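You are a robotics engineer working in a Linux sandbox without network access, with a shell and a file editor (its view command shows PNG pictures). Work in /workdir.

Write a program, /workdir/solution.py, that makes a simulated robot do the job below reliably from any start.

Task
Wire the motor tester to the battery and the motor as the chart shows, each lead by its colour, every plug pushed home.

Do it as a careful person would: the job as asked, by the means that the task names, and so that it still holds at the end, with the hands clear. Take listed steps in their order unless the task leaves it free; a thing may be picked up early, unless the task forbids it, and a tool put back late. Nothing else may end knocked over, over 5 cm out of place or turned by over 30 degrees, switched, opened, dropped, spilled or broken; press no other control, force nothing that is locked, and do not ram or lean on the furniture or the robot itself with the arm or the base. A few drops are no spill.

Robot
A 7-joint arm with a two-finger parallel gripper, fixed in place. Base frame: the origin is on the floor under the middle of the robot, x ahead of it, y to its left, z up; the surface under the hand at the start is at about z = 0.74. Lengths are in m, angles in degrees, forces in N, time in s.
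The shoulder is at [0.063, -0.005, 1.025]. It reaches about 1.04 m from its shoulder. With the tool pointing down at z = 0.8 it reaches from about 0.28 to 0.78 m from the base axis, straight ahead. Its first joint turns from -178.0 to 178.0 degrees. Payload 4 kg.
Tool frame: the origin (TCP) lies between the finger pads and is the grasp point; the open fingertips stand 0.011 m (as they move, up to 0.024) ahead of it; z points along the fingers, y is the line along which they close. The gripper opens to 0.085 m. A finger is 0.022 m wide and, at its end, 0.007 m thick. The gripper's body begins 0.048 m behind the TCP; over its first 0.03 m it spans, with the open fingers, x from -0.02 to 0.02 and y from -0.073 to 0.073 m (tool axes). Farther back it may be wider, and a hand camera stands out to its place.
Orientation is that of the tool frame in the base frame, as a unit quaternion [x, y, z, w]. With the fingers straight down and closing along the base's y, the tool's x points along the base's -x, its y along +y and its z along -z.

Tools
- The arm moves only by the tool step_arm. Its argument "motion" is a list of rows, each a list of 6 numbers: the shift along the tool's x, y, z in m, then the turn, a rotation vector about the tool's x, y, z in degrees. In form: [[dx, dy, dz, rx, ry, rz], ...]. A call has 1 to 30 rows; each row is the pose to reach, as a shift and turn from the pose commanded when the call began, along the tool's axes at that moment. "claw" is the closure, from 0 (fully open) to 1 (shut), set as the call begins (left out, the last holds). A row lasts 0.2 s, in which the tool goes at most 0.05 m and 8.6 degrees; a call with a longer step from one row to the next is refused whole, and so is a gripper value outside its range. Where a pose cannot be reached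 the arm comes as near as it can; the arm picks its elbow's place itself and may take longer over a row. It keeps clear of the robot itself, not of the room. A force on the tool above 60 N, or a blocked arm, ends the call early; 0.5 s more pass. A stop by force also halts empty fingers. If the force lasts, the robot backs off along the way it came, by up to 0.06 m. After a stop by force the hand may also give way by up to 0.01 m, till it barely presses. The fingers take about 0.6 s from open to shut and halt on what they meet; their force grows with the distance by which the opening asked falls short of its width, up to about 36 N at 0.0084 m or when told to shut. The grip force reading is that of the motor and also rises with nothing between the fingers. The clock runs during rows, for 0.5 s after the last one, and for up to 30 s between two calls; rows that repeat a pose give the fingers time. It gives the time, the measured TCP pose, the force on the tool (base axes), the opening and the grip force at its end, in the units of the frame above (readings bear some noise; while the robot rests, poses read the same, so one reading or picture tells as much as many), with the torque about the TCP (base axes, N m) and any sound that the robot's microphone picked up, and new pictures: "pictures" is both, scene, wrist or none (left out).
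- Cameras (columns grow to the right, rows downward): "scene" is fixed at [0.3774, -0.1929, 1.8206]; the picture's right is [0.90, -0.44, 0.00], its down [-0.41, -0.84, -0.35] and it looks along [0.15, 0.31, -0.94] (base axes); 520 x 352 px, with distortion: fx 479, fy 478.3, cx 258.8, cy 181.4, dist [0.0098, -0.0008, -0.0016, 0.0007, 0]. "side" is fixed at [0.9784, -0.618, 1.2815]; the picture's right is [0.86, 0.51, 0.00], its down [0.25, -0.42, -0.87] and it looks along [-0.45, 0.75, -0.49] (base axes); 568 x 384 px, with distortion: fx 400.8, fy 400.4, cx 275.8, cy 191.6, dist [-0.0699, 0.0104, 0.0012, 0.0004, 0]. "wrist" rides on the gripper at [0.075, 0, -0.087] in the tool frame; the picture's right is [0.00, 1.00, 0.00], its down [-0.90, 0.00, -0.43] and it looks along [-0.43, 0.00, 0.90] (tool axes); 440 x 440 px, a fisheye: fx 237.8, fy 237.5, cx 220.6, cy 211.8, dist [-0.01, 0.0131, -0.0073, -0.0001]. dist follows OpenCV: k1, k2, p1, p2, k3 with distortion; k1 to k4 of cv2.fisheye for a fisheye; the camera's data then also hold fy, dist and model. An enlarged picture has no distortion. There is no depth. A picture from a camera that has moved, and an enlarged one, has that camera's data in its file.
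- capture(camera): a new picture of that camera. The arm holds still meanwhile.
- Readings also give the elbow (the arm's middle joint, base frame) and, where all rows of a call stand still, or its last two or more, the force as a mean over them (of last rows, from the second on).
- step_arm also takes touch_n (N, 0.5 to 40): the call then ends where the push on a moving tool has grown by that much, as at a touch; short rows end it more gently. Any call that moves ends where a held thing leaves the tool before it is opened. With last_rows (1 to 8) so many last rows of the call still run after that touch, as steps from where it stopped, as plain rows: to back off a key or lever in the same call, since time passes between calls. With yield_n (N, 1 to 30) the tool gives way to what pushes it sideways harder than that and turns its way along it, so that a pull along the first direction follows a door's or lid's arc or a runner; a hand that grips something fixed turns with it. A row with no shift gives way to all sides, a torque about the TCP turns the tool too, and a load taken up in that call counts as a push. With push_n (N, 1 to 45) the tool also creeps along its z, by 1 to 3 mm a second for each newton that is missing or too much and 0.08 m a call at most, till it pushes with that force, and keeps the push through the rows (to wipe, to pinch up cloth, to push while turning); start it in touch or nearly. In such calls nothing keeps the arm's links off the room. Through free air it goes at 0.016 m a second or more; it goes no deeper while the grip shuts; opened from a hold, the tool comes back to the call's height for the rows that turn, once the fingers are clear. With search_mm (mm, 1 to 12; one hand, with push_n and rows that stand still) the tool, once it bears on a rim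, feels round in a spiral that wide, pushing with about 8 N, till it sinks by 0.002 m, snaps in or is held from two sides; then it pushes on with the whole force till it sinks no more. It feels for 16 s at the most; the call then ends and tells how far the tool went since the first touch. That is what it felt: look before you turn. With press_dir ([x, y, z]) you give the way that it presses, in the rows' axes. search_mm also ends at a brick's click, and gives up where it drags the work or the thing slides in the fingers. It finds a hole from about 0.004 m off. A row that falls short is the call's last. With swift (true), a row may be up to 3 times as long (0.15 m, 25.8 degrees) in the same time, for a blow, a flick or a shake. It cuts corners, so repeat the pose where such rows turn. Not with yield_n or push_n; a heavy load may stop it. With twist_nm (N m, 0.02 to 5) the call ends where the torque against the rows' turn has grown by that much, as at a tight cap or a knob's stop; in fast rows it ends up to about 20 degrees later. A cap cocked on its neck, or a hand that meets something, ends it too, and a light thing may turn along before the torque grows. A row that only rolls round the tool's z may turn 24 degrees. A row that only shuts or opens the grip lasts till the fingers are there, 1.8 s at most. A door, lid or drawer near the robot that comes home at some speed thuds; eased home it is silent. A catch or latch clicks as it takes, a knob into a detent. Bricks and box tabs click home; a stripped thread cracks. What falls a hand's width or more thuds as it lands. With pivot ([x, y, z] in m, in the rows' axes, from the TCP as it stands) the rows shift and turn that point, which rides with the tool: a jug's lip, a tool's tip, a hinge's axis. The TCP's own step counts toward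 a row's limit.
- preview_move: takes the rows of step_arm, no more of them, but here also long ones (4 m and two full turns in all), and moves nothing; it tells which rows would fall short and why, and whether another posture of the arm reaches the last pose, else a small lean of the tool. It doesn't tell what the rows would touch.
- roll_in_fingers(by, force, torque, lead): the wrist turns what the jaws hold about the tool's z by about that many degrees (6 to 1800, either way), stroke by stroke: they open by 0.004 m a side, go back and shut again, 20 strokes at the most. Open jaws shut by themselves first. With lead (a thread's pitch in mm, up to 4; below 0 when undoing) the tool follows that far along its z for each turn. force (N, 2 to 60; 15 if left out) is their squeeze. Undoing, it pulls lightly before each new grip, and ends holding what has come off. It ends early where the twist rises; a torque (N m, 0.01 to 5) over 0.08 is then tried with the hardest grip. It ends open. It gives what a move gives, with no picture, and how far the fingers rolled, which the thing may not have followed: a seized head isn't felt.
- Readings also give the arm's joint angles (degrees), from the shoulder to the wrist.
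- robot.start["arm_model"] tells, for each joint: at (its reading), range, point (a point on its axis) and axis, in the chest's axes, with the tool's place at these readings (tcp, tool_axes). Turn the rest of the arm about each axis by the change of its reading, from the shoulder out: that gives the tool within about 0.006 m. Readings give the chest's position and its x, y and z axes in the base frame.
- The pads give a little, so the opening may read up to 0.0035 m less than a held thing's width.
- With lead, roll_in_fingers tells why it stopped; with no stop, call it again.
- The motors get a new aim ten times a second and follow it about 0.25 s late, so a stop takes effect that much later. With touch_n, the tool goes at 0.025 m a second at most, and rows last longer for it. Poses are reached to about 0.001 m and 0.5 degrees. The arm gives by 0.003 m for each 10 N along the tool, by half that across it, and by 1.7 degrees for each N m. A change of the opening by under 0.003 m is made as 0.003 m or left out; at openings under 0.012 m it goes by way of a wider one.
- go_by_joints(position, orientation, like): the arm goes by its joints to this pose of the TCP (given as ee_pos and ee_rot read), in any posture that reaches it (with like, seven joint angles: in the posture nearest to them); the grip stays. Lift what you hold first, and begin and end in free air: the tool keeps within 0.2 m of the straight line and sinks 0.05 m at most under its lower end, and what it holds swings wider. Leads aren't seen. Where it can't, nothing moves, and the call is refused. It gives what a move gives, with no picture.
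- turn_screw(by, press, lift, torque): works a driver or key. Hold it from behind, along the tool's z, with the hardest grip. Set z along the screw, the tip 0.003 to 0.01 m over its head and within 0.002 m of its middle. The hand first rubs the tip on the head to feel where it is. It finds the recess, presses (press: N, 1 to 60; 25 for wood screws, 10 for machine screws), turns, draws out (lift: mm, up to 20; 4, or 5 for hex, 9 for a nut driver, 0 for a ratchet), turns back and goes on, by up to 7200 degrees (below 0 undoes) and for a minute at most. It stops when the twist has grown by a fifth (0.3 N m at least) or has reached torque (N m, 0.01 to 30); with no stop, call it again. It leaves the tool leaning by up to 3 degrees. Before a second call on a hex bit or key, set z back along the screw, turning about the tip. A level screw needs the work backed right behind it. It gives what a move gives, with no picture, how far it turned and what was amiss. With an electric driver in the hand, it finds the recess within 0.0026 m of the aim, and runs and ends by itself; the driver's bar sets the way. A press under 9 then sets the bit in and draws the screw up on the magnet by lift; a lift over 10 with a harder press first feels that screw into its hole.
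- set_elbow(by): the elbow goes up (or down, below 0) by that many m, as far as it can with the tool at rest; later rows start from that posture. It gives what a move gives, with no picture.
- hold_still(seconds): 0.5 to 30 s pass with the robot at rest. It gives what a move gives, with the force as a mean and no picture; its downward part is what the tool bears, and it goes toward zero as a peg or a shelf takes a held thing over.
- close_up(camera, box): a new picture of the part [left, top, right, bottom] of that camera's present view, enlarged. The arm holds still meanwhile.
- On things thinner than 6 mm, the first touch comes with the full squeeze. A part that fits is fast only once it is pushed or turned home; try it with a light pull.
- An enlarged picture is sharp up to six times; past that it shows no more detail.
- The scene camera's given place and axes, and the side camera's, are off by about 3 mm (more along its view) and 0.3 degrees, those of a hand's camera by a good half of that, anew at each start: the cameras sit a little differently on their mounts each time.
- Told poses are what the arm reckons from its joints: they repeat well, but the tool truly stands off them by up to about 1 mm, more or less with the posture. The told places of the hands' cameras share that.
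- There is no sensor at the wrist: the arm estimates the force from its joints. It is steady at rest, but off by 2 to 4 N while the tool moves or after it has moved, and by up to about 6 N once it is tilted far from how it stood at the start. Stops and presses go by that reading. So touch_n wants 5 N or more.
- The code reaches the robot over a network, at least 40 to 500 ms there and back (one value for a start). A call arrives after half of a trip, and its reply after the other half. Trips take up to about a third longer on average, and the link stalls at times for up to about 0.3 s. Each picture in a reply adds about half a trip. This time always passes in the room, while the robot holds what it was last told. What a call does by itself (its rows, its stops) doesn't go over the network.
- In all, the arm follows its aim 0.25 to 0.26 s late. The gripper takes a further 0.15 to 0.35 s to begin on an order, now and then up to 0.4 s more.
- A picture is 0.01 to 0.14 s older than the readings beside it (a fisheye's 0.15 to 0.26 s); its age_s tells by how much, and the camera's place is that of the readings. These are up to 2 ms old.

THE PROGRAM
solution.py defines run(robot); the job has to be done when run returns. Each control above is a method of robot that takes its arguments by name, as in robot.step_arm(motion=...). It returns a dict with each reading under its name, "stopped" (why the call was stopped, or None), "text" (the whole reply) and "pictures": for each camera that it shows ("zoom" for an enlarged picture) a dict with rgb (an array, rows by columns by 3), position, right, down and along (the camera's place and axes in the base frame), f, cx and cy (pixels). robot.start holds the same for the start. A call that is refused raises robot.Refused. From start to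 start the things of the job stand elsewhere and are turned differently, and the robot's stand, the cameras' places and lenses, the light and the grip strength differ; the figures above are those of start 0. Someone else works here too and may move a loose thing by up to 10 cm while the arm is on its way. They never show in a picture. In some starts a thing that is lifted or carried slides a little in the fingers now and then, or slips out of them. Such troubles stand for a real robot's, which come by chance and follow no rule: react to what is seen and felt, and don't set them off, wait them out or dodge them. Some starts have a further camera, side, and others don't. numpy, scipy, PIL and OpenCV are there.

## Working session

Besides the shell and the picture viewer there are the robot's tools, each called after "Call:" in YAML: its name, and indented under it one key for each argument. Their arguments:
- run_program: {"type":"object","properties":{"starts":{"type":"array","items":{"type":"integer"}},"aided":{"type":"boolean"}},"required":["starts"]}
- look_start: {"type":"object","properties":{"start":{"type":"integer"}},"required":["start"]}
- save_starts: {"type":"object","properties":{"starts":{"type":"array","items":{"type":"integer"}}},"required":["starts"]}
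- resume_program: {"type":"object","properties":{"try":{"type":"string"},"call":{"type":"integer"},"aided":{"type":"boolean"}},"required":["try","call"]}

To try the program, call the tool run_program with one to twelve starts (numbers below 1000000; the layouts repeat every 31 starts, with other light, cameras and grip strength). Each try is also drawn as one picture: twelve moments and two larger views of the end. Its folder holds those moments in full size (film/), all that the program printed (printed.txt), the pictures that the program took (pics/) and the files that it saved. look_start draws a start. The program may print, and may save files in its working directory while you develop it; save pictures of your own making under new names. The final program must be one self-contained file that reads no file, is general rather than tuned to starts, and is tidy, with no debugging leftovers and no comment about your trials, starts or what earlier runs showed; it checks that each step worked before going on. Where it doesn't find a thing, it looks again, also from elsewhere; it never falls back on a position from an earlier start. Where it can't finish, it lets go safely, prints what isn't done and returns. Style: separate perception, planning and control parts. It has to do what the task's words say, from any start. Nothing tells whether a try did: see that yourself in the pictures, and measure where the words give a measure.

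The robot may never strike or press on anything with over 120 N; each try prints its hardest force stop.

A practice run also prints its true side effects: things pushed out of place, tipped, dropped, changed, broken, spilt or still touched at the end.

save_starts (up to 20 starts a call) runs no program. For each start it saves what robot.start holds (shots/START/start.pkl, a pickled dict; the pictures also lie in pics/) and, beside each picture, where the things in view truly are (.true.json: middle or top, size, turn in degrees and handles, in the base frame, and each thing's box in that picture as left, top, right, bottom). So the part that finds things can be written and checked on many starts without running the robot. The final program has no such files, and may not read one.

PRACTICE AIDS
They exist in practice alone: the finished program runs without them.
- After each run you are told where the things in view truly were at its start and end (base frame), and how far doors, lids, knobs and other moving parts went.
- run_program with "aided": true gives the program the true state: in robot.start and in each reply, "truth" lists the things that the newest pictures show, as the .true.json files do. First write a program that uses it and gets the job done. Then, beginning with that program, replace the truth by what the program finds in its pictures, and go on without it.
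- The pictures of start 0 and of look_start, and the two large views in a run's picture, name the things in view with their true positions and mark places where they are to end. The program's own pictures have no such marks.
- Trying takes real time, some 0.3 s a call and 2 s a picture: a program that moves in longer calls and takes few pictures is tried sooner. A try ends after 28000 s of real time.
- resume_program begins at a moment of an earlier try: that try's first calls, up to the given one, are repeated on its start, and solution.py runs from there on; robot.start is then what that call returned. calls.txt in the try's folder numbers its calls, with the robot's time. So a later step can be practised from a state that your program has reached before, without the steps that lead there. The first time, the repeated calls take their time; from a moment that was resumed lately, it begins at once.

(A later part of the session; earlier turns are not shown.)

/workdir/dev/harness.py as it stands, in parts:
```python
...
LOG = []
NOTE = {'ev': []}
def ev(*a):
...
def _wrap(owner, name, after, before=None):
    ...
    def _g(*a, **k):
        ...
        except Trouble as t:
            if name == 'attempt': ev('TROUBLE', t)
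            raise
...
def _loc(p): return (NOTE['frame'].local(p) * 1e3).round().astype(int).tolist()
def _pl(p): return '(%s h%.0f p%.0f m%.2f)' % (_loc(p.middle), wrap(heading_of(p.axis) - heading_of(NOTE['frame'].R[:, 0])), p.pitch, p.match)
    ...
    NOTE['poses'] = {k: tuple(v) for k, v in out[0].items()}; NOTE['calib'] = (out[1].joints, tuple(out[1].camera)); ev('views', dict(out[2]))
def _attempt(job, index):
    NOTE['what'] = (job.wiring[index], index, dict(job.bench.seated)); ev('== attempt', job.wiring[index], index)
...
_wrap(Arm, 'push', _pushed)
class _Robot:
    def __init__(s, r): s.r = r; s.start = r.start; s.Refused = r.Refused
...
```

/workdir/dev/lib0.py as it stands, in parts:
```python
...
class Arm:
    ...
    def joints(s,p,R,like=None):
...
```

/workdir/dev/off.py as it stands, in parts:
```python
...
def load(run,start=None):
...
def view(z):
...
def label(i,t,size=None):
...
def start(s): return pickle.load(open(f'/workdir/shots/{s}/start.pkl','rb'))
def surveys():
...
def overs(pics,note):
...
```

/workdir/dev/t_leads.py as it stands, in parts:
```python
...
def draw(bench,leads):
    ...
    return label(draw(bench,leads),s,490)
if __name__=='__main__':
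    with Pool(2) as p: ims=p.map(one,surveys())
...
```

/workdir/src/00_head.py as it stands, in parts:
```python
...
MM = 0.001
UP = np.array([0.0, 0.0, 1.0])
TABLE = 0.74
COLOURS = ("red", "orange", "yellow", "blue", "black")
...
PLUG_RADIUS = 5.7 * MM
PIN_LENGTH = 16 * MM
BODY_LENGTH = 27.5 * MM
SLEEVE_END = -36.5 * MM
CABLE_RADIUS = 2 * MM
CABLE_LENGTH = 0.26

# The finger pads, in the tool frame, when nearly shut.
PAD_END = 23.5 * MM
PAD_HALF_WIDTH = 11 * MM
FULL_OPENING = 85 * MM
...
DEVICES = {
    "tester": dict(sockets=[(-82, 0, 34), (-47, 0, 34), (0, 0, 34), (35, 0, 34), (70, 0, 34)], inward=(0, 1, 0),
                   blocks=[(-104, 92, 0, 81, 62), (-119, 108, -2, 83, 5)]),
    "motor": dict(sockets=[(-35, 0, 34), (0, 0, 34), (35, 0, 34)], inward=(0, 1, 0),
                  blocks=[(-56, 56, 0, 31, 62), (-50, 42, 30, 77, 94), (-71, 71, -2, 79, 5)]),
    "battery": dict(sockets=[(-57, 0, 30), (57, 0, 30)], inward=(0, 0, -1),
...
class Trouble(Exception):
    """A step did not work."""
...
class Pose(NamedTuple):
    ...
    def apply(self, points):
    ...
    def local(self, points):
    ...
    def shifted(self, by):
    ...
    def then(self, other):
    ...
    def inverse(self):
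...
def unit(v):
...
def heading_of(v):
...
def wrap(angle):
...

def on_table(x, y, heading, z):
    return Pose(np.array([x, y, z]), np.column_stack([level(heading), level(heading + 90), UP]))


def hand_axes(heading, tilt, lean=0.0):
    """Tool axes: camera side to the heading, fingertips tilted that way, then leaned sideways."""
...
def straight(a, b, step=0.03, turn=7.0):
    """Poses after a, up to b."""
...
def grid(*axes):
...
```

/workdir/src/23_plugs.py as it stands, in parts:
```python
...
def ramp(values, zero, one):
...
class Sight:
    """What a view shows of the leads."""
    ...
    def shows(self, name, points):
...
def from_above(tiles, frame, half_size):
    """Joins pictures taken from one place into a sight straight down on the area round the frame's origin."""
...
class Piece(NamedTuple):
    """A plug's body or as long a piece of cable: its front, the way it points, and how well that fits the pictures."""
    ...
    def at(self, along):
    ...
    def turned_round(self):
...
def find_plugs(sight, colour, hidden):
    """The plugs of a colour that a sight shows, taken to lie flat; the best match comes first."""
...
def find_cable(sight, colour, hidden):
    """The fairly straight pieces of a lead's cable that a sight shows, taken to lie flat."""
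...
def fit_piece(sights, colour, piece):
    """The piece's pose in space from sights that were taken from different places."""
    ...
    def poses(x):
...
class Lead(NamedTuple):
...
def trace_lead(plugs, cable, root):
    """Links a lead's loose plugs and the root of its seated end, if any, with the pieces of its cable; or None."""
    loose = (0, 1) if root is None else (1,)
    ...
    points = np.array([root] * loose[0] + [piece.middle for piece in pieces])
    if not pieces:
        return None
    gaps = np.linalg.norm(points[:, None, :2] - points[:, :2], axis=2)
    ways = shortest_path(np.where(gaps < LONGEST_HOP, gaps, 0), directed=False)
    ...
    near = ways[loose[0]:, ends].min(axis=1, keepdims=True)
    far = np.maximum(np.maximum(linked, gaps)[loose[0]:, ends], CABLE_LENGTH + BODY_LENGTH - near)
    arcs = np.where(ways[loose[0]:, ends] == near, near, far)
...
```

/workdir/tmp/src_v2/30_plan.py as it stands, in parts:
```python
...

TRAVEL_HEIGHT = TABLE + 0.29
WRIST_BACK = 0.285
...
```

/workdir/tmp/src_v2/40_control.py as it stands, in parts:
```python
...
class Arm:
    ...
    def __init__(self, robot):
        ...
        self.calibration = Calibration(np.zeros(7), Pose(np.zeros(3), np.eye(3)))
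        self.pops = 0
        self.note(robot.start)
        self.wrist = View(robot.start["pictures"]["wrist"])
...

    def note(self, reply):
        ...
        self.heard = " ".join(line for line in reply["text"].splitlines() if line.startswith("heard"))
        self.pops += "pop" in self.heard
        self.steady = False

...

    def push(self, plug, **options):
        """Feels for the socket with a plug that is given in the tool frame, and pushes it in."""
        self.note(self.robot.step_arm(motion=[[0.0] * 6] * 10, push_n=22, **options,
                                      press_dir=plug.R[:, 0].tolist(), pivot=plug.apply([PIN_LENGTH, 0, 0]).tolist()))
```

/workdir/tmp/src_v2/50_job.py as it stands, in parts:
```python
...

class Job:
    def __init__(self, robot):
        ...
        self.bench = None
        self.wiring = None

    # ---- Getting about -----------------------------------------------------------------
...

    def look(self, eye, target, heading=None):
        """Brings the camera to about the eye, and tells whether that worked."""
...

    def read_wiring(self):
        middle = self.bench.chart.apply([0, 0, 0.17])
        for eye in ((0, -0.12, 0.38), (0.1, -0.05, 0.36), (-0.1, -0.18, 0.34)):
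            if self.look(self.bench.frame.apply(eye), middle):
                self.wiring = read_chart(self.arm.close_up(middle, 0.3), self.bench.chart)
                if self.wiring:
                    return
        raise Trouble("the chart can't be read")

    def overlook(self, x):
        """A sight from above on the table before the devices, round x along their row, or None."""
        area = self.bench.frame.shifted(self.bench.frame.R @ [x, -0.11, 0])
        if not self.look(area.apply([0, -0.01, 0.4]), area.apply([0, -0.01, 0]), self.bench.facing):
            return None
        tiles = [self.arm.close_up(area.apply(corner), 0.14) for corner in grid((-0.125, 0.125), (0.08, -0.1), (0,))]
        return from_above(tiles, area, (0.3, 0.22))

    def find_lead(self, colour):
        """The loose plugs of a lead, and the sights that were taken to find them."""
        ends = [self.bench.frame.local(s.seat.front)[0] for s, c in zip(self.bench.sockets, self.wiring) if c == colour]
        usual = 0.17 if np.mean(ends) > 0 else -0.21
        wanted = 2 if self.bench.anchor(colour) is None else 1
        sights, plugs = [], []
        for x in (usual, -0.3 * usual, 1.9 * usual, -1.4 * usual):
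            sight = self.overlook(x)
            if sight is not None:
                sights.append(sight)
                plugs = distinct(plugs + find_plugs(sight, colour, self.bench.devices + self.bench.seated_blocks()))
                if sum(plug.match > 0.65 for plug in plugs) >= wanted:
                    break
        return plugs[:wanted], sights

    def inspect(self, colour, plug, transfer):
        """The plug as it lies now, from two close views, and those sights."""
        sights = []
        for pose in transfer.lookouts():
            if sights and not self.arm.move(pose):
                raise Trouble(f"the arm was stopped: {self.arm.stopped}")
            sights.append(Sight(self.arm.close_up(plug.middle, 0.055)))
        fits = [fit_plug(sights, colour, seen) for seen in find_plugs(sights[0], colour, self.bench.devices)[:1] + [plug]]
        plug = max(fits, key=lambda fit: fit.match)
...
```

View /workdir/tmp/a.png

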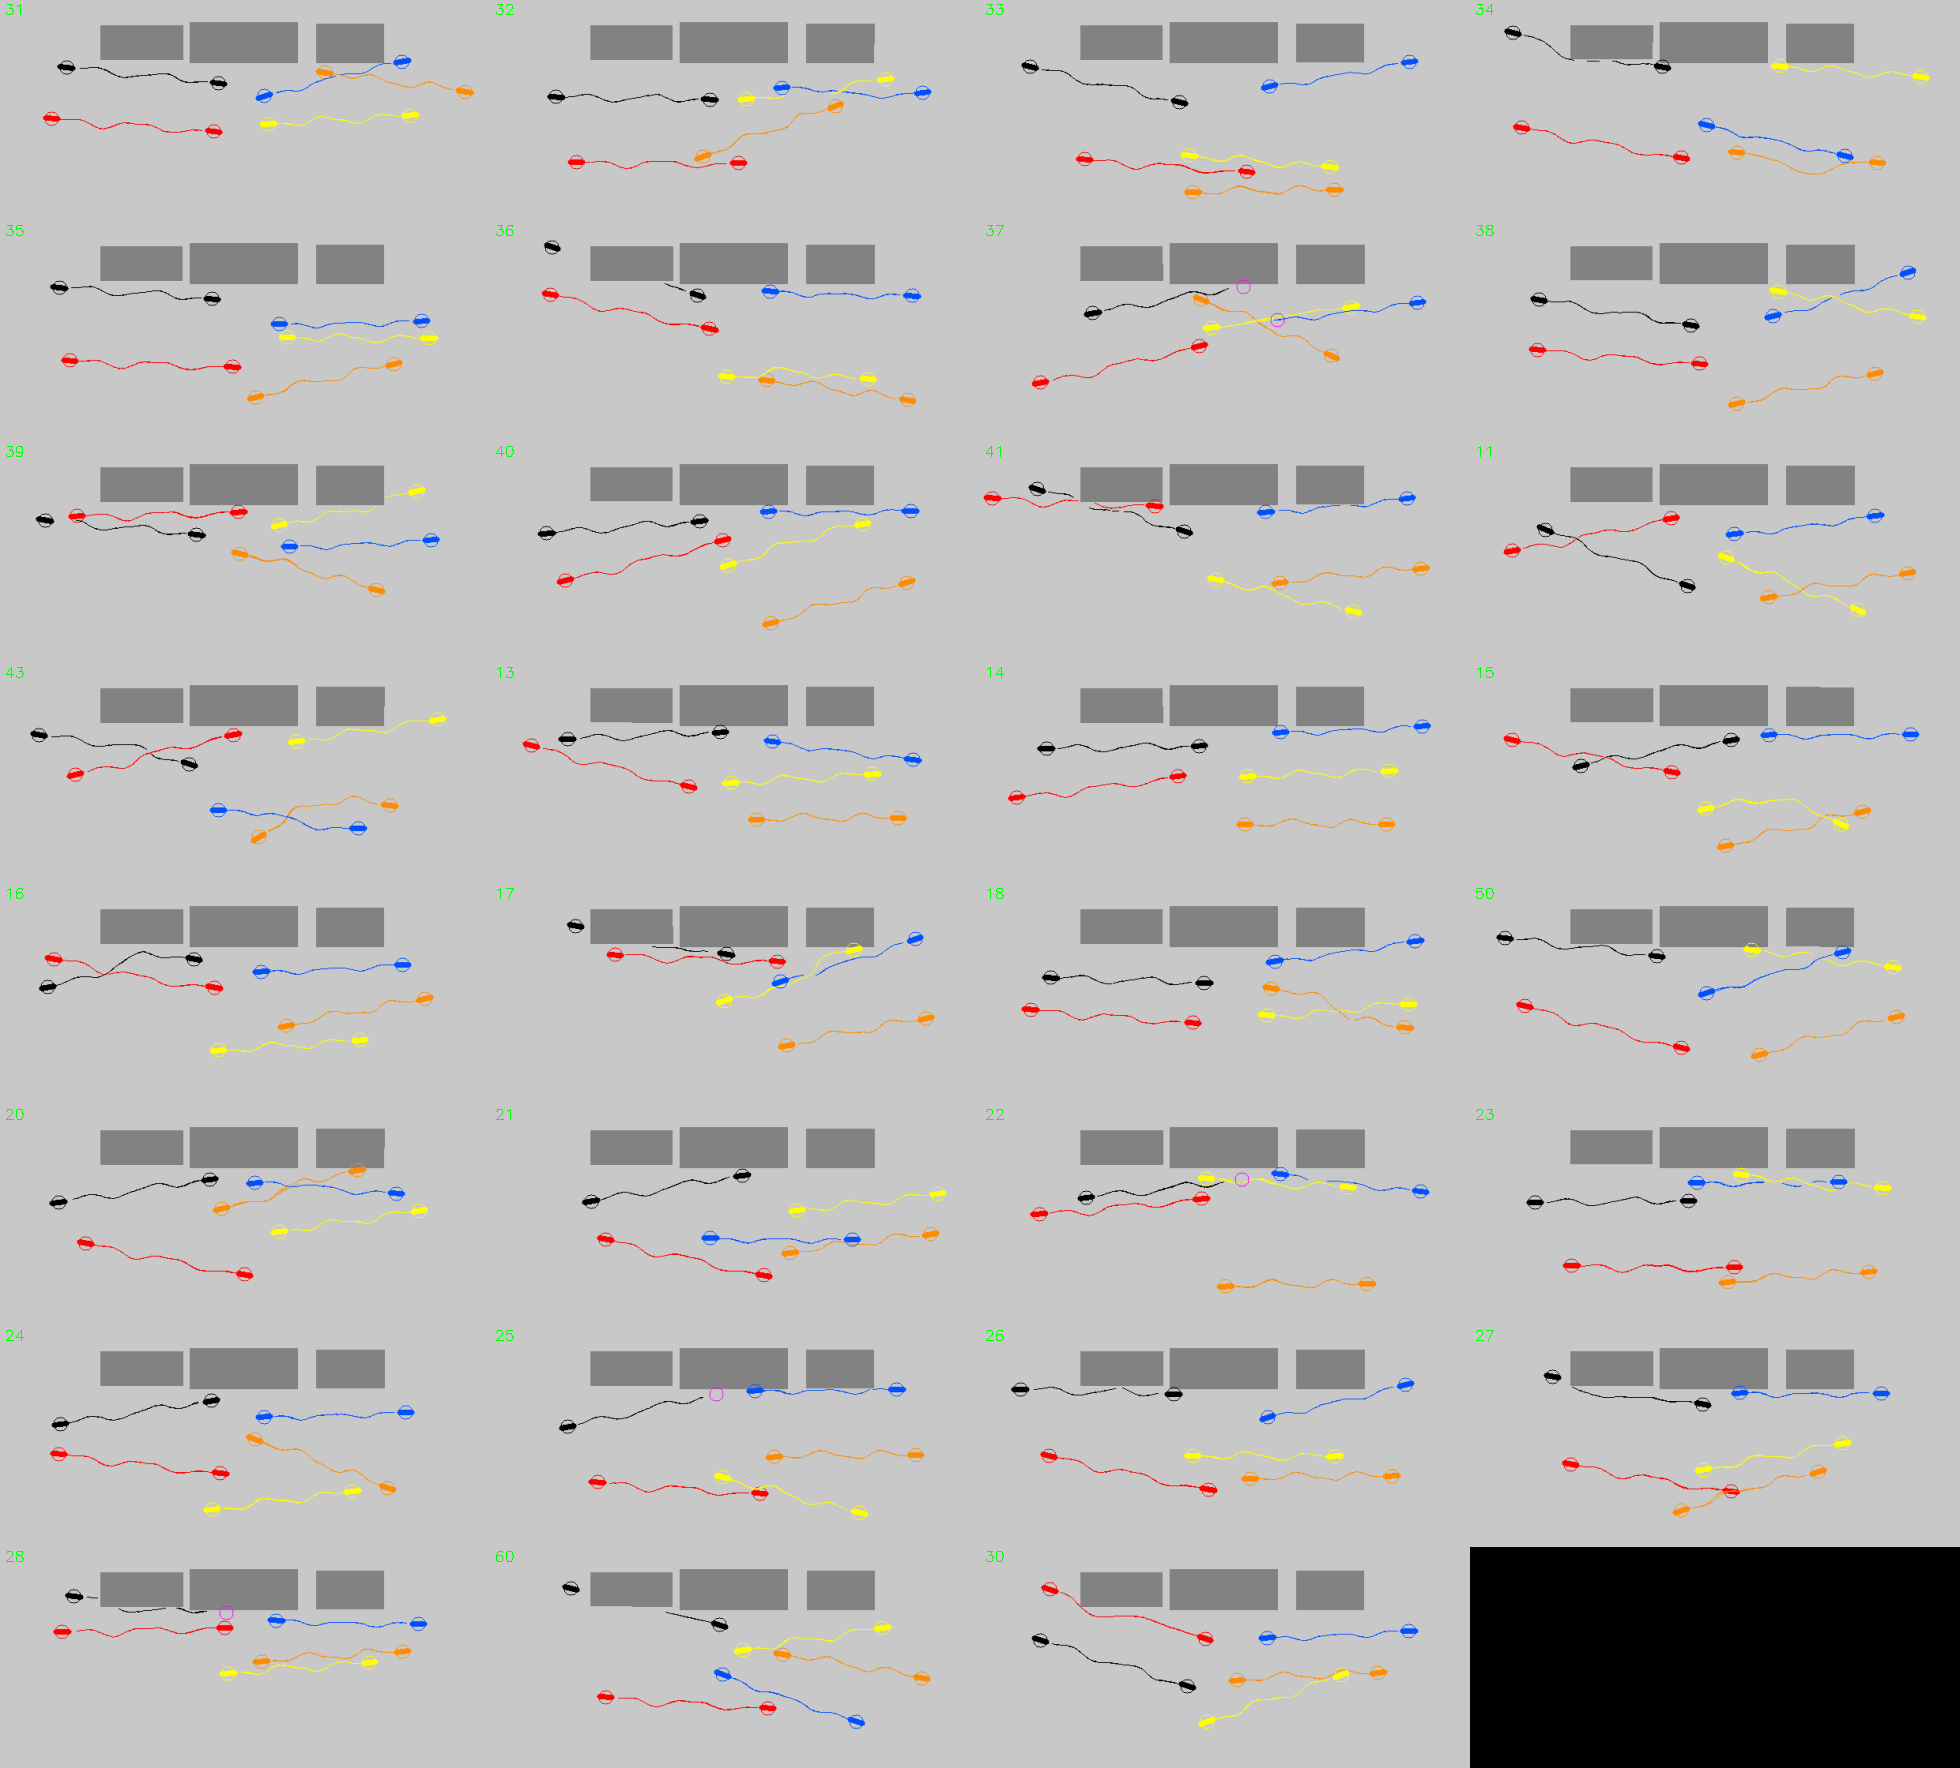

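```bash
cd /workdir && python - <<'E'
p='src/00_head.py';s=open(p).read()
s=s.replace("CABLE_LENGTH = 0.26\n","LEAD_LENGTH = 0.275  # the least, from a plug's sleeve to the middle of the other plug\n")
s=s.replace('''def on_table(''','''def excess(value, limit):
    return np.maximum(value - limit, 0)


def on_table(''')
open(p,'w').write(s)
p='src/23_plugs.py';s=open(p).read()
s=s.replace("CABLE_LENGTH + BODY_LENGTH - near","LEAD_LENGTH - near").replace("CABLE_LENGTH","LEAD_LENGTH")
open(p,'w').write(s)
E
cat > src/31_transfer.py <<'E'
# ---- The bench -------------------------------------------------------------------------

class Socket(NamedTuple):
    device: str
    seat: Piece

    @property
    def upright(self):
        return self.seat.pitch < -45


class Bench:
    """The devices, the chart behind them, the colour that belongs in each socket, and the sockets that are done."""

    def __init__(self, poses):
        self.frame = poses["tester"]
        self.facing = heading_of(self.frame.R[:, 1])
        self.devices = [block(pose, *b[:4], 0, b[4]) for name, pose in poses.items() for b in DEVICES[name]["blocks"]]
        self.chart = self.frame.then(Pose(np.array([0, 0.09, 0]), Rotation.from_euler("x", -36, degrees=True).as_matrix()))
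        self.sockets = [Socket(name, Piece(poses[name].apply(place), poses[name].R @ DEVICES[name]["inward"]))
                        for name in ("battery", "tester", "motor") for place in socket_places(name)]
        self.wiring = ()
        self.seated = set()

    def fixtures(self):
        seats = [self.sockets[k].seat for k in self.seated]
        return self.devices + [block(frame_of(state_of(seat)), -48, 0, -6.5, 6.5, -6.5, 6.5) for seat in seats]

    def obstacles(self):
        return self.fixtures() + [block(self.chart, -330, 330, -12, 200, 0, 340)]

    def sockets_of(self, colour):
        return [socket for socket, wanted in zip(self.sockets, self.wiring) if wanted == colour]

    def root(self, colour):
        """Where a lead's cable leaves its seated plug, or None."""
        return next((self.sockets[k].seat.at(SLEEVE_END) for k in self.seated if self.wiring[k] == colour), None)

    def open_colours(self):
        return [colour for colour in COLOURS if sum(self.wiring[k] == colour for k in self.seated) < 2]

    def under(self, sockets, places):
        """How deep the places lie within the part of the table that leads in these sockets come to cover."""
        span = [self.frame.local(socket.seat.front)[0] for socket in sockets if not socket.upright]
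        x, y, _ = np.moveaxis(self.frame.local(places), -1, 0)
        return np.min([x - min(span) + 0.045, max(span) + 0.045 - x, y + 0.125], axis=0)


# ---- Taking and carrying ---------------------------------------------------------------

SETBACK = 4 * MM
CARRY_HEIGHT = TABLE + 0.085
PLUG_POINTS = MM * np.vstack([grid((0, -14, -28, -36), (-6, 6), (-6, 6)), [[8, 0, 0], [16, 0, 0]]])


def state_of(piece):
    """The place of a piece's front, its heading, its pitch and its roll."""
    return np.array([*piece.front, heading_of(piece.axis), piece.pitch, 0])


def frame_of(state):
    """A piece's frame: the origin at its front, x along it, z down."""
    return Pose(state[:3], hand_axes(*state[3:]))


def by_way_of(*states):
    """The states after the first, in steps that the arm makes in a row."""
    way = []
    for a, b in itertools.pairwise(states):
        n = max(1, math.ceil(np.linalg.norm(b[:3] - a[:3]) / 0.02), math.ceil(np.linalg.norm(b[3:] - a[3:]) / 6))
        way += list(np.linspace(a, b, n + 1)[1:])
    return way


def placed(state, place, height):
    return np.array([*place[:2], height, *state[3:]])


class Grip(NamedTuple):
    """How a piece is taken: the hand's tilt, its opening, and how far the pads reach below the piece's axis."""
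    tilt: float
    opening: float
    sink: float

    def tool(self):
        """The tool's pose in the piece's frame."""
        sin, cos = math.sin(math.radians(self.tilt)), math.cos(math.radians(self.tilt))
        p = [-SETBACK - PAD_HALF_WIDTH * cos - PAD_END * sin, 0, self.sink - PAD_HALF_WIDTH * sin - PAD_END * cos]
        return Pose(np.array(p), Rotation.from_euler("y", self.tilt, degrees=True).as_matrix())


class Transfer(NamedTuple):
    """A way to take a piece of a lead from where it lies to a goal; the states are those of the piece."""
    grip: Grip
    lying: np.ndarray
    carry: list
    goal: np.ndarray
    cost: float

    def tool(self, state):
        return frame_of(state).then(self.grip.tool())

    def lookouts(self):
        """Two poses over the piece, from which the camera sees it from its left and from its right."""
        axes = hand_axes(self.lying[3], min(self.grip.tilt, 25))
        middle = frame_of(self.lying).apply([-BODY_LENGTH / 2, 0, 0])
        return [Pose(middle - axes @ [0.024, side, 0.127], axes) for side in (-0.04, 0.04)]

    def path(self, start):
        """All the poses of the tool from the start on."""
        grasp = self.tool(self.lying)
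        above = grasp.shifted(HOVER * UP)
        return straight(start, above) + straight(above, grasp) + [self.tool(state) for state in (*self.carry, self.goal)]

    def way_back(self):
        return [self.tool(state) for state in (*self.carry[::-1], placed(self.lying, self.lying, self.lying[2] + 3 * MM))]

    def is_clear(self, obstacles):
        held = np.concatenate([frame_of(state).apply(PLUG_POINTS) for state in self.carry[2:]])
        return (clearance(held, obstacles) > 4 * MM
                and hand_clearance(map(self.tool, self.carry), 12 * MM, obstacles) > 2 * MM
                and hand_clearance([*self.lookouts(), self.tool(self.goal)], self.grip.opening, obstacles) > 1.5 * MM)


class Errand(NamedTuple):
    """A piece of a lead, and a function that gives the transfers for it from a sighting of it and the sights."""
    piece: Piece
    plan: Callable
    cost: float = 0.0


def hand_clearance(poses, opening, obstacles):
    return clearance(np.concatenate([pose.apply(hand_points(opening)) for pose in poses]), obstacles)


def clutter(sights, colour, piece, grip):
    """How much of the table under the fingers, and of the piece itself, other things cover (0 to 1)."""
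    frame, half = frame_of(state_of(piece)), grip.opening / 2 / MM
    sides = grid(np.arange(-11, 12, 2), (-1, 1), (max(5, piece.radius / MM + 2), *(half + np.array([0, 2.5, 5, 7.5, 11]))))
    tips = np.column_stack([MM * sides[:, 0], MM * sides[:, 1] * sides[:, 2], np.full(len(sides), PAD_END)])
    tips = frame.then(grip.tool()).apply(tips) * [1, 1, 0] + (piece.middle[2] - piece.radius / 3) * UP
    body = frame.apply(MM * grid(np.arange(-36, 0, 2), (-1.5, 1.5), (-piece.radius / MM / 2,)))
    others = [name for name in COLOURS if name != colour]
    covered = [sight.shows("any", tips).mean() + sum(sight.shows(name, body).mean() for name in others)
               for sight in sights if sight.view.inside(sight.view.project(piece.middle))]
    return np.mean(covered or 0)


def grips_for(piece, colour, sights, obstacles, tilts):
    """The grips that the obstacles leave room for, each with its cost."""
    frame, found = frame_of(state_of(piece)), []
    for tilt, tilt_cost in tilts:
        options = []
        for opening, opening_cost in ((20 * MM, 0), (16 * MM, 3)) if piece.is_plug else ((14 * MM, 0),):
            grip = Grip(tilt, opening, 4.7 * MM)
            lowest = frame.then(grip.tool()).apply(hand_points(opening))[:, 2].min()
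            grip = grip._replace(sink=grip.sink - excess(TABLE + 0.15 * piece.radius, lowest))
            grasp = frame.then(grip.tool())
            room = hand_clearance([grasp.shifted(height * UP) for height in (0, 0.02, 0.045, HOVER)], opening, obstacles)
            if room > 2 * MM:
                cost = tilt_cost + opening_cost + excess(6, room / MM) + 200 * clutter(sights, colour, piece, grip)
                options.append((cost, grip))
        found += sorted(options)[:1]
    return found


def plan_takes(reach, now, errands, sights):
    """Routes to the first lookouts of the better transfers for the errands, each with its errand and transfer."""
    options, least = [], math.inf
    for errand in errands:
        for transfer in errand.plan(errand.piece, sights) if errand.cost < least else ():
            cost = errand.cost + transfer.cost
            if transfer.cost < 40 and cost < least:
                first, second = transfer.lookouts()
                for route in reach.routes(now, first, straight(first, second) + transfer.path(second)):
                    options.append((route._replace(cost=route.cost + cost), errand, transfer))
                    least = min(least, route.cost + cost)
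    return options


def best_transfer(reach, joints, pose, transfers):
    """The best of the transfers that the arm can make from where it is, or None."""
    best, least = None, 70
    for transfer in transfers:
        cost = transfer.cost + 0.1 * abs(wrap(transfer.lying[3] - heading_of(pose.R[:, 0])))
        if cost < least:
            ease = reach.follow(joints[None], transfer.path(pose))[1][0]
            if ease > 2 and cost + excess(20, ease) < least:
                best, least = transfer, cost + excess(20, ease)
    return best


# ---- Plugging --------------------------------------------------------------------------

def plan_plugging(bench, colour, socket, far_end, plug, sights):
    """Transfers, the best first, that take a plug to a socket without a twist in its lead, whose far end is given."""
    obstacles = bench.obstacles()
    if socket.upright:
        tilts = ((45, 0), (35, 4), (55, 4))
        ends = [(bench.facing + turn, -90, 0, abs(turn - 135) / 15) for turn in range(60, 271, 30)]
    else:
        tilts = ((10, 0), (25, 3), (40, 8))
        ends = [(heading_of(socket.seat.axis), 0, roll, abs(roll) / 3) for roll in (0, -15, 15)]
    lying, chord = state_of(plug), heading_of(plug.front - far_end)
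    lying[3] = chord + wrap(lying[3] - chord)
    chord += wrap(heading_of(socket.seat.front - far_end) - chord)
    slackened = plug.front + 0.02 * unit(far_end - plug.front) * (bench.root(colour) is not None)
    before, transfers = socket.seat.at(-PIN_LENGTH - 9 * MM), []
    for grip_cost, grip in grips_for(plug, colour, sights, obstacles, tilts):
        for heading, pitch, roll, end_cost in ends:
            seat = np.array([*socket.seat.front, chord + wrap(heading - chord), pitch, roll])
            for height in (CARRY_HEIGHT, CARRY_HEIGHT + 0.04):
                carry = by_way_of(lying, placed(lying, slackened, height), placed(seat, before, height),
                                  placed(seat, before, before[2]))
                transfer = Transfer(grip, lying, carry, seat, grip_cost + end_cost)
                if transfer.is_clear(obstacles):
                    transfers.append(transfer)
                    break
    return sorted(transfers, key=lambda transfer: transfer.cost)


def plan_regrips(reach, now, bench, index, out):
    """Routes to over a plug that stands out of its socket, each with a transfer whose way back leads to the table."""
    socket, colour = bench.sockets[index], bench.wiring[index]
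    far_end = next(other for other in bench.sockets_of(colour) if other is not socket).seat.at(SLEEVE_END)
    x = bench.frame.local(0.75 * socket.seat.front + 0.25 * far_end)[0]
    place = bench.frame.apply([x, -0.13, PLUG_RADIUS])
    options = []
    for transfer in plan_plugging(bench, colour, socket, far_end, Piece(place, unit((place - far_end) * [1, 1, 0])), []):
        grasp = transfer.tool(transfer.goal).shifted(-out * socket.seat.axis)
        above = grasp.shifted(HOVER * UP)
        options += [(route._replace(cost=route.cost + transfer.cost), grasp, transfer)
                    for route in reach.routes(now, above, straight(above, grasp) + transfer.way_back())]
    return options


def plan_order(bench, leads):
    """The order of the sockets, such that no lead is in the way of a later plug.

    Leads between front sockets come first, the nearest to the devices before the others. The arches up to the
    battery come last, the inner one before the outer one.
    """
    def depth(colour):
        return -bench.frame.local(leads[colour].ends)[:, 1].mean() if colour in leads else math.inf

    upright = [k for k, socket in enumerate(bench.sockets) if socket.upright]
    arched = [bench.wiring[k] for k in upright]
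    colours = sorted((colour for colour in COLOURS if colour not in arched), key=depth) + arched
    return [k for colour in colours for k, wanted in enumerate(bench.wiring)
            if wanted == colour and k not in upright] + upright[::-1]


def end_for(bench, index, lead):
    """The loose end of a lead that lies best for a socket."""
    first, second = (socket.seat.front for socket in bench.sockets_of(bench.wiring[index]))
    outward = bench.sockets[index].seat.front - (first + second) / 2
    return max(lead.loose, key=lambda end: lead.ends[end] @ outward)


def ends_to_clear(bench, index, leads):
    """The loose ends, each with its colour, that would be hard to get at once this socket's lead is seated."""
    colour = bench.wiring[index]
    lead, sockets = leads[colour], bench.sockets_of(colour)
    covered = [(other, end) for other in leads if other != colour for end in leads[other].loose
               if bench.root(colour) is None and bench.under(sockets, leads[other].ends[end]) > 0]
    return covered + [(colour, end) for end in lead.loose if end != end_for(bench, index, lead)
                      and not (lead.shows(end) and grips_for(lead.plugs[end], colour, [], bench.obstacles(), [(10, 0)]))]


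# ---- Dragging --------------------------------------------------------------------------

DRAG_HEIGHT = TABLE + 0.06


def parking_cost(bench, sights, colour, places):
    """How bad the places are for a plug to lie at: among other leads, near the devices, or hard to reach."""
    crowd = 0
    for sight in sights:
        others = cv2.blur(sum(sight.maps[name] for name in COLOURS if name != colour), (101, 101))
        pixels = sight.view.project(places)
        crowd = np.maximum(crowd, sample(others, pixels) * sight.view.inside(pixels))
    room = np.min([b.distance(places) for b in bench.fixtures()], axis=0)
    y, radius = bench.frame.local(places)[..., 1], np.linalg.norm(places[..., :2], axis=-1)
    return (200 * crowd + 600 * excess(0.07, room) + 300 * excess(bench.under(bench.sockets, places), -0.03)
            + 200 * excess(y, -0.03) + 1000 * excess(-0.25, y) + 300 * (excess(radius, 0.72) + excess(0.38, radius)))


def trailing(end, arc, handle, goals):
    """Where a loose end comes to lie if the lead is taken, at the arc's length from it, to the goals."""
    gaps = np.linalg.norm(end - goals, axis=1, keepdims=True) + 1e-6
    towed = goals + (end - goals) * np.minimum(1, max(arc, np.linalg.norm(end - handle)) / gaps)
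    stiff = ramp(arc, 0.12, 0.04)
    return stiff * (end + goals - handle) + (1 - stiff) * towed


def plan_shift(bench, colour, shift, piece, sights):
    """Transfers, the best first, that lift a piece of a lead and lay it down shifted."""
    obstacles, transfers = bench.obstacles(), []
    for way in (piece, piece.turned_round()):
        lying, height = state_of(way), max(DRAG_HEIGHT, way.front[2] + 0.03)
        goal = placed(lying * [1, 1, 1, 1, 0, 0], way.front + shift, TABLE + way.radius + 4 * MM)
        carry = by_way_of(lying, placed(lying, lying, height), placed(goal, goal, height), goal)
        transfers += [Transfer(grip, lying, carry, goal, cost)
                      for cost, grip in grips_for(way, colour, sights, obstacles, ((0, 0), (20, 6)))]
    return sorted((transfer for transfer in transfers if transfer.is_clear(obstacles)), key=lambda transfer: transfer.cost)


def plan_drags(bench, leads, colour, end, sights, tried):
    """Errands, the best first, that bring an end of a lead into the open; places that were tried count as worse."""
    lead, steps = leads[colour], np.arange(-0.24, 0.25, 0.02)
    shifts = grid(steps, steps, (0,))
    handles = np.array([piece.middle for piece in lead.pieces]).reshape(-1, 3)
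    goals = handles[:, None] + shifts
    if not len(handles):
        return []
    foreign = [plug.middle for other in leads if other != colour for plug in leads[other].plugs.values()]
    costs = 0.5 * parking_cost(bench, sights, colour, goals) + 40 * np.linalg.norm(shifts, axis=1)
    costs += (30 * lead.arcs[:, end] + 15 * tries_at(tried, handles))[:, None]
    costs[bench.frame.local(goals)[..., 1] < -0.28] = math.inf
    for k, place in enumerate(lead.ends):
        arcs, after = lead.arcs[:, k, None], place
        if k in lead.loose:
            after = np.array([trailing(place, *case) for case in zip(arcs[:, 0], handles, goals)])
            costs += parking_cost(bench, sights, colour, after)
            costs += 600 * excess(0.05, np.linalg.norm(after - place, axis=2)) * (k == end)
        else:
            slack = np.maximum(arcs - 0.02, np.linalg.norm(handles - place, axis=1, keepdims=True))
            costs[np.linalg.norm(goals - place, axis=2) > slack] = math.inf
        costs += 100 * excess(0.6 * arcs, np.linalg.norm(goals - after, axis=2))
        line = goals + np.linspace(0, 1, 9)[:, None, None, None] * (after - goals)
        costs += 20 * (np.min([b.distance(line).min(axis=0) for b in bench.devices], axis=0) < 5 * MM)
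        costs += sum(12 * (np.linalg.norm(line - plug, axis=3).min(axis=0) < 0.03) for plug in foreign)
    errands = [Errand(piece, functools.partial(plan_shift, bench, colour, shifts[row.argmin()]), row.min())
               for piece, row in zip(lead.pieces, costs) if row.min() < math.inf]
    return sorted(errands, key=lambda errand: errand.cost)


def tries_at(tried, places):
    return (np.linalg.norm(places[..., None, :] - np.reshape(tried, (-1, 3)), axis=-1) < 0.02).sum(axis=-1)


E
sed -i 's/^TRAVEL_HEIGHT = TABLE + 0.29/TRAVEL_HEIGHT = TABLE + 0.29\nHOVER = 0.075/' src/30_plan.py
python - <<'E'
p='/workdir/src/40_control.py';s=open(p).read()
s=s.replace('''        self.pops = 0
''','').replace('''        self.pops += "pop" in self.heard
''','')
s=s.replace('''    def push(self, plug, **options):
        """Feels for the socket with a plug that is given in the tool frame, and pushes it in."""
        self.note(self.robot.step_arm(motion=[[0.0] * 6] * 10, push_n=22, **options,''','''    def push(self, plug, force, **options):
        """Pushes a plug, which is given in the tool frame, along its pin."""
        self.note(self.robot.step_arm(motion=[[0.0] * 6] * 10, push_n=force, **options,''')
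open(p,'w').write(s)
p='/workdir/src/50_job.py';s=open(p).read()
head=s[:s.index("    def read_wiring(self):")]
head=head.replace("        self.wiring = None\n","        self.tried = []\n")
head=head.replace('''    def look(self, eye''','''    def choose(self, options):
        """Takes the best of the routes that head the options, and gives the rest of its option."""
        taken = self.travel([option[0] for option in options])
        return next(option[1:] for option in options if option[0] is taken)

    def look(self, eye''')
body='''    def read_wiring(self):
        middle = self.bench.chart.apply([0, 0, 0.17])
        for eye in ((0, -0.12, 0.38), (0.1, -0.05, 0.36), (-0.1, -0.18, 0.34), (-0.1, 0, 0.32), (0.05, 0, 0.32)):
            if self.look(self.bench.frame.apply(eye), middle):
                self.bench.wiring = read_chart(self.arm.close_up(middle, 0.3), self.bench.chart)
                if self.bench.wiring:
                    return
        raise Trouble("the chart can't be read")

    def overlook(self, x):
        """A sight from above on the table before the devices, round x along their row, or None."""
        area = self.bench.frame.shifted(self.bench.frame.R @ [x, -0.11, 0])
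        if not self.look(area.apply([0, -0.01, 0.4]), area.apply([0, -0.01, 0]), self.bench.facing):
            return None
        tiles = [self.arm.close_up(area.apply(corner), 0.14) for corner in grid((-0.125, 0.125), (0.08, -0.1), (0,))]
        return from_above(tiles, area, (0.32, 0.22))

    def survey(self, needed):
        """The leads that are not done, and the sights that were taken until the loose plugs of those needed showed."""
        bench, leads, sights = self.bench, {}, []
        plugs, cable = ({colour: [] for colour in bench.open_colours()} for _ in range(2))
        side = 1 if any(socket.device == "motor" for socket in bench.sockets_of(needed[0])) else -1
        for x in np.array([0.19, -0.19, 0.37, 0]) * side - 0.02:
            sight = self.overlook(x)
            if sight is None:
                continue
            sights.append(sight)
            for colour in plugs:
                plugs[colour] += find_plugs(sight, colour, bench.fixtures())
                cable[colour] += find_cable(sight, colour, bench.fixtures())
                if plugs[colour] or cable[colour]:
                    leads[colour] = trace_lead(plugs[colour], cable[colour], bench.root(colour))
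            if all(colour in leads and all(map(leads[colour].shows, leads[colour].loose)) for colour in needed):
                break
        return leads, sights

    def inspect(self, colour, piece, transfer):
        """The piece as it lies now, from two close views, and those sights."""
        sights = []
        for pose in transfer.lookouts():
            if sights and not self.arm.move(pose):
                raise Trouble(f"the arm was stopped: {self.arm.stopped}")
            sights.append(Sight(self.arm.close_up(piece.middle, 0.055)))
        seen = find_plugs(sights[0], colour, self.bench.devices)[:1] if piece.is_plug else []
        piece = max((fit_piece(sights, colour, guess) for guess in [piece, *seen]), key=lambda fit: fit.match)
        if piece.match < 0.45:
            raise Trouble("the lead is not where it seemed to be")
        return piece, sights

    def examine(self, indices):
        """How far those plugs stand out that are not home in these sockets of one device; None for an empty one."""
        bench = self.bench
        target = np.mean([bench.sockets[k].seat.at(-0.025) for k in indices], axis=0)
        back, height = (0.2, 0.16) if bench.sockets[indices[0]].upright else (0.04, 0.21)
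        readings = {k: [] for k in indices}
        for aside in (0, 0.06, -0.06):
            if readings and self.look(target + bench.frame.R @ [aside, -back, height], target, bench.facing):
                sight = Sight(self.arm.close_up(target, 0.1))
                for k in readings:
                    readings[k].append(stand_out(sight, bench.wiring[k], bench.sockets[k].seat))
                readings = {k: outs for k, outs in readings.items() if outs[-1] is None or outs[-1] > HOME}
        return {k: min((out for out in outs if out is not None), default=None) for k, outs in readings.items() if outs}

    # ---- Handling ----------------------------------------------------------------------

    def grasp(self, pose, opening, radius):
        """Sets the open fingers down from above, feeling for the last stretch, and shuts them on a piece."""
        self.arm.follow(straight(self.arm.pose, pose.shifted(HOVER * UP)), claw=1 - opening / FULL_OPENING)
        if not self.arm.stopped and self.arm.move(pose.shifted(0.02 * UP), step=0.02):
            self.arm.move(pose, step=0.004, touch_n=GENTLE)
        if np.linalg.norm(self.arm.pose.p - pose.p) > 2.5 * MM:
            raise Trouble("something is in the fingers' way")
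        self.arm.grip(0)
        if not -3 * MM < self.arm.width - 2 * radius < 1.8 * MM:
            raise Trouble(f"the fingers shut to {self.arm.width / MM:.1f} mm instead of {2 * radius / MM:.1f} mm")

    def let_go(self):
        """Opens the fingers a little and draws them back."""
        self.arm.grip(20 * MM)
        self.arm.move(self.arm.pose.shifted(-0.04 * self.arm.pose.R[:, 2]), step=0.015)

    def take(self, colour, errands, sights):
        """Takes hold for the best of the errands and gives its transfer, or gives None if there is no way to."""
        options = plan_takes(self.reach, self.arm.joints, errands, sights)
        if not options:
            return None
        errand, transfer = self.choose(options)
        self.tried.append(errand.piece.middle)
        piece, sights = self.inspect(colour, errand.piece, transfer)
        transfer = best_transfer(self.reach, self.arm.joints, self.arm.pose, errand.plan(piece, sights))
        if transfer is not None:
            self.grasp(transfer.tool(transfer.lying), transfer.grip.opening, piece.radius)
        return transfer

    def put_back(self, transfer):
        """Takes what the fingers still hold back along its way, down to the table."""
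        if self.arm.width > 1 * MM:
            way = transfer.way_back()
            nearest = np.argmin([np.linalg.norm(pose.p - self.arm.pose.p) for pose in way])
            if self.arm.move(way[nearest], step=0.008):
                self.arm.follow(way[nearest:], touch_n=GENTLE)

    def insert(self, transfer):
        """Carries the plug that was just taken to its socket and pushes it home."""
        held = self.arm.pose.inverse().then(frame_of(transfer.lying))
        held = Pose(held.p * [1, 0, 1], transfer.grip.tool().R.T)
        if not self.arm.follow([frame_of(state).then(held.inverse()) for state in transfer.carry], touch_n=GENTLE):
            raise Trouble(f"the carry was cut short: {self.arm.stopped}")
        seat = frame_of(transfer.goal)
        for search in (4, 7):
            before = seat.shifted(-(PIN_LENGTH + 3 * MM) * seat.R[:, 0]).then(held.inverse())
            for _ in range(2):
                self.arm.move(before, step=0.005)
            for force, feel in ((FIRM, dict(search_mm=search)), (HARD, {})):
                self.arm.push(held, force, **feel)
                short = -seat.local(self.arm.pose.then(held).p)[0]
                if "snap" in self.arm.heard and short < 8 * MM:
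                    return
                if not 1 * MM < short < 12 * MM:
                    break
            if short < 1 * MM:
                break
        raise Trouble("the plug does not go in")

    def drag(self, colour, end, leads, sights):
        """Lays an end of a lead in the open, and tells whether there was a way to take hold for that."""
        transfer = self.take(colour, plan_drags(self.bench, leads, colour, end, sights, self.tried), sights)
        if transfer is not None:
            if not self.arm.follow([transfer.tool(state) for state in transfer.carry], touch_n=GENTLE):
                self.put_back(transfer)
            self.let_go()
        return transfer is not None

    def mend(self, index, out, anew):
        """Takes a plug that stands out of its socket, and pushes it home or, to do it anew, lays it on the table."""
        self.bench.seated.discard(index)
        try:
            pose, transfer = self.choose(plan_regrips(self.reach, self.arm.joints, self.bench, index, out))
        finally:
            self.bench.seated.add(index)
        self.grasp(pose, transfer.grip.opening, PLUG_RADIUS)
        if anew:
            self.bench.seated.discard(index)
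            self.put_back(transfer)
        else:
            self.arm.push(transfer.grip.tool().inverse(), HARD)
        self.let_go()

    # ---- Wiring ------------------------------------------------------------------------

    def attempt(self, index, tidy):
        """Seats a plug in a socket, or else clears the way for that; if tidy, also for the plugs after it."""
        bench, colour = self.bench, self.bench.wiring[index]
        others = bench.open_colours() if tidy and bench.root(colour) is None else []
        leads, sights = self.survey([colour, *others])
        if colour not in leads:
            raise Trouble("the lead is not to be found")
        if tidy and any(self.drag(*end, leads, sights) for end in ends_to_clear(bench, index, leads)):
            return
        lead, transfer = leads[colour], None
        end = end_for(bench, index, lead)
        if lead.shows(end) and tries_at(self.tried, lead.ends[end]) < 2:
            plan = functools.partial(plan_plugging, bench, colour, bench.sockets[index], lead.ends[1 - end])
            transfer = self.take(colour, [Errand(lead.plugs[end], plan)], sights)
        if transfer is None:
            if not self.drag(colour, end, leads, sights):
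                raise Trouble("there is no way to take hold of the lead")
            return
        try:
            self.insert(transfer)
        except Trouble:
            self.put_back(transfer)
            raise
        bench.seated.add(index)
        self.tried.clear()
        self.let_go()

    def guarded(self, step, index, *arguments):
        """Makes a step for a socket; if that fails, says so and lets go."""
        try:
            step(index, *arguments)
        except Trouble as trouble:
            print(f"The {self.bench.wiring[index]} lead to the {self.bench.sockets[index].device}: {trouble}.")
            self.let_go()

    def wire(self):
        """Seats all the plugs and checks them, and gives the sockets that are not done."""
        bench, faults, mended = self.bench, {}, set()
        order = plan_order(bench, self.survey(bench.open_colours())[0])
        for _ in range(4):
            for index, out in faults.items():
                if out is None:
                    bench.seated.discard(index)
                else:
                    bench.seated.add(index)
                    self.guarded(self.mend, index, out, index in mended)
                    mended ^= {index}
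            for index, attempt in itertools.product(order, range(12)):
                if index not in bench.seated:
                    self.guarded(self.attempt, index, attempt < 8)
            faults = {}
            for name in DEVICES:
                faults |= self.examine([k for k, socket in enumerate(bench.sockets) if socket.device == name])
            if not faults:
                break
        return faults

    def run(self):
        try:
            self.measure_bench()
            self.read_wiring()
            self.arm.grip(20 * MM)
            for index in self.wire():
                print(f"Not done: the {self.bench.wiring[index]} lead is not home in the {self.bench.sockets[index].device}.")
        except (Trouble, self.arm.robot.Refused) as trouble:
            print(f"Not done: the wiring, as {trouble}.")
            self.let_go()
        self.rise()


def run(robot):
    Job(robot).run()
'''
head=head.replace("class Job:",'''HOME = 1.5 * MM  # the most that a plug may seem to stand out
GENTLE, FIRM, HARD = 12, 24, 30  # forces (N): the limit in carrying, the push for a plug, and for a stiff one


class Job:''')
open(p,'w').write(head+body)
p='/workdir/src/23_plugs.py';s=open(p).read()
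s=s.replace('''with the pieces of its cable; or None."""''','''with the pieces of its cable."""''').replace('''    if not pieces:
        return None
''','')
open(p,'w').write(s)
E
python - <<'E'
p='/workdir/dev/harness.py';s=open(p).read()
a=s.index("def _attempt(");b=s.index("class _Robot:")
s=s[:a]+'''def _attempt(job, index, tidy):
    NOTE['what'] = (job.bench.wiring[index], index, set(job.bench.seated)); ev('== attempt', job.bench.wiring[index], index)
def _pushed(out, arm, plug, force, search_mm=0):
    seat = JOB[0].bench.sockets[NOTE['what'][1]].seat; at = arm.pose.then(plug); tip = at.apply([PIN_LENGTH, 0, 0])
    fr = Pose(seat.at(PIN_LENGTH), at.R)
    ev('push', search_mm, 'tip', fr.local(tip) * 1e3, 'ang %.1f' % math.degrees(math.acos(min(1, at.R[:, 0] @ seat.axis))), arm.heard, '|', '' if 'it sank' in (arm.stopped or '') else arm.stopped, 'w %.1f' % (arm.width * 1e3), NOTE['q'])
def _leads(out, job, needed):
    NOTE.setdefault('surveys', []).append((len(LOG), len(out[1])))
    ev('survey', len(out[1]), *['%s:%s' % (c[:3], ','.join('%s%s' % (_loc(l.ends[k])[:2], '' if l.shows(k) else '?') for k in l.loose).replace(' ', '')) for c, l in out[0].items() if c in needed])
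def _took(t, job, *a):
    if t is None: return ev('take', None)
    ev('take tilt %d open %.0f sink %.1f cost %.0f turn %.0f end %.0f roll %.0f w %.1f' % (t.grip.tilt, t.grip.opening * 1e3, t.grip.sink * 1e3, t.cost, t.goal[3] - t.lying[3], wrap(t.goal[3] - job.bench.facing), t.goal[5], job.arm.width * 1e3), 'to', _loc(t.goal[:3]), NOTE['q'])
def _mend(job, index, out, anew):
    NOTE['what'] = (job.bench.wiring[index], index, set(job.bench.seated)); ev('ODD mend', index, out * 1e3, anew)
JOB = []
_wrap(Job, '__init__', lambda out, job, r: JOB.append(job))
_wrap(Job, 'measure_bench', _bench)
_wrap(globals(), 'refine_devices', _refined)
_wrap(globals(), 'stand_out', lambda out, s, c, seat: ev('out', c, _loc(seat.front)[0], None if out is None else out * 1e3))
_wrap(Job, 'read_wiring', lambda out, job: ev('wiring', ''.join(c[0] if c != 'black' else 'k' for c in job.bench.wiring)))
_wrap(Job, 'attempt', None, _attempt)
_wrap(Job, 'mend', None, _mend)
_wrap(Job, 'survey', _leads)
_wrap(Job, 'inspect', lambda out, job, c, p, t: ev('inspect', 'plug' if p.is_plug else 'cable', _pl(out[0]), 'was', _loc(p.middle)))
_wrap(Job, 'take', _took)
_wrap(Job, 'put_back', None, lambda job, t: ev('ODD put back', job.arm.width * 1e3))
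_wrap(Job, 'drag', None, lambda job, c, e, leads, s: ev('drag', c, _loc(leads[c].ends[e])))
_wrap(Job, 'grasp', lambda out, job, g, o, r: ev('down err', g.local(job.arm.pose.p) * 1e3))
_wrap(Arm, 'push', _pushed)
'''+s[b:]
s=s.replace("if name == 'attempt'","if name in ('attempt', 'mend', 'measure_bench', 'read_wiring')")
open(p,'w').write(s)
E
cat > dev/t_plan.py <<'E'
from dev.off import *
from dev.t_leads import draw,px
import time
from multiprocessing import Pool
WIRING=tuple('red black red black blue yellow orange blue yellow orange'.split())
def one(rs):
    r,s=rs;pics,note=load(r,s);o=overs(pics,note);bench=Bench({k:Pose(*v) for k,v in note['poses'].items()});bench.wiring=WIRING
    sights=[from_above(*o[x],(0.32,0.22)) for x in (0.17,-0.21)]
    leads={c:trace_lead([p for si in sights for p in find_plugs(si,c,bench.devices)],[p for si in sights for p in find_cable(si,c,bench.devices)],None) for c in COLOURS}
    reach=Reach(Kinematics(start(s%31)));order=plan_order(bench,leads);im=draw(bench,leads)
    todo=ends_to_clear(bench,order[0],leads)
    for c in (WIRING[order[0]],'red','black'):
        for e in (0,1):
            l=leads[c]
            if not(l.shows(e) and grips_for(l.plugs[e],c,[],bench.obstacles(),[(10,0)])) and (c,e) not in todo: todo.append((c,e))
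    out=[]
    for c,e in todo:
        t=time.process_time();errands=plan_drags(bench,leads,c,e,sights,[]);t1=time.process_time()
        opts=plan_takes(reach,pics[-1]['q'],errands,sights)
        if not opts: out.append(c+' NONE');continue
        route,er,tr=min(opts,key=lambda o:o[0].cost);sh=tr.goal[:3]-tr.lying[:3];h=er.piece.middle
        k=[p is er.piece for p in leads[c].pieces].index(True)
        cv2.arrowedLine(im,px(bench,h),px(bench,h+sh),(0,130,0),1)
        for j in (0,1):
            a=trailing(leads[c].ends[j],leads[c].arcs[k,j],h,(h+sh)[None])[0]
            cv2.line(im,px(bench,h+sh),px(bench,a),(255,255,255),1);cv2.circle(im,px(bench,a),3,(255,255,255),-1)
        out.append('%s %.0f+%.0f+%.0f %.1fs+%.1fs'%(c[:3],er.cost,tr.cost,route.cost-er.cost-tr.cost,t1-t,time.process_time()-t1))
    print(s,WIRING[order[0]],' | '.join(out),flush=True)
    return label(im,s,490)
if __name__=='__main__':
    with Pool(2) as p: ims=p.map(one,surveys())
    sheet(ims,4,'tmp/a.png')
E
time python -m dev.t_plan
```

```text
multiprocessing.pool.RemoteTraceback: 
"""
Traceback (most recent call last):
  File "/workdir/dev/t_plan.py", line 10, in one
    reach=Reach(Kinematics(start(s%31)));order=plan_order(bench,leads);im=draw(bench,leads)
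                                                                          ~~~~^^^^^^^^^^^^^
  File "/workdir/dev/t_leads.py", line 17, in draw
    for b in bench.devices+bench.seated_blocks(): cv2.fillConvexPoly(im,cv2.convexHull(np.array([px(bench,p) for p in b.corners()])),(130,130,130))
                           ^^^^^^^^^^^^^^^^^^^
AttributeError: 'Bench' object has no attribute 'seated_blocks'
"""

The above exception was the direct cause of the following exception:

Traceback (most recent call last):
  File "/workdir/dev/t_plan.py", line 31, in <module>
    with Pool(2) as p: ims=p.map(one,surveys())
                           ~~~~~^^^^^^^^^^^^^^^
AttributeError: 'Bench' object has no attribute 'seated_blocks'

real	0m6.556s
user	0m11.841s
sys	0m0.518s
```

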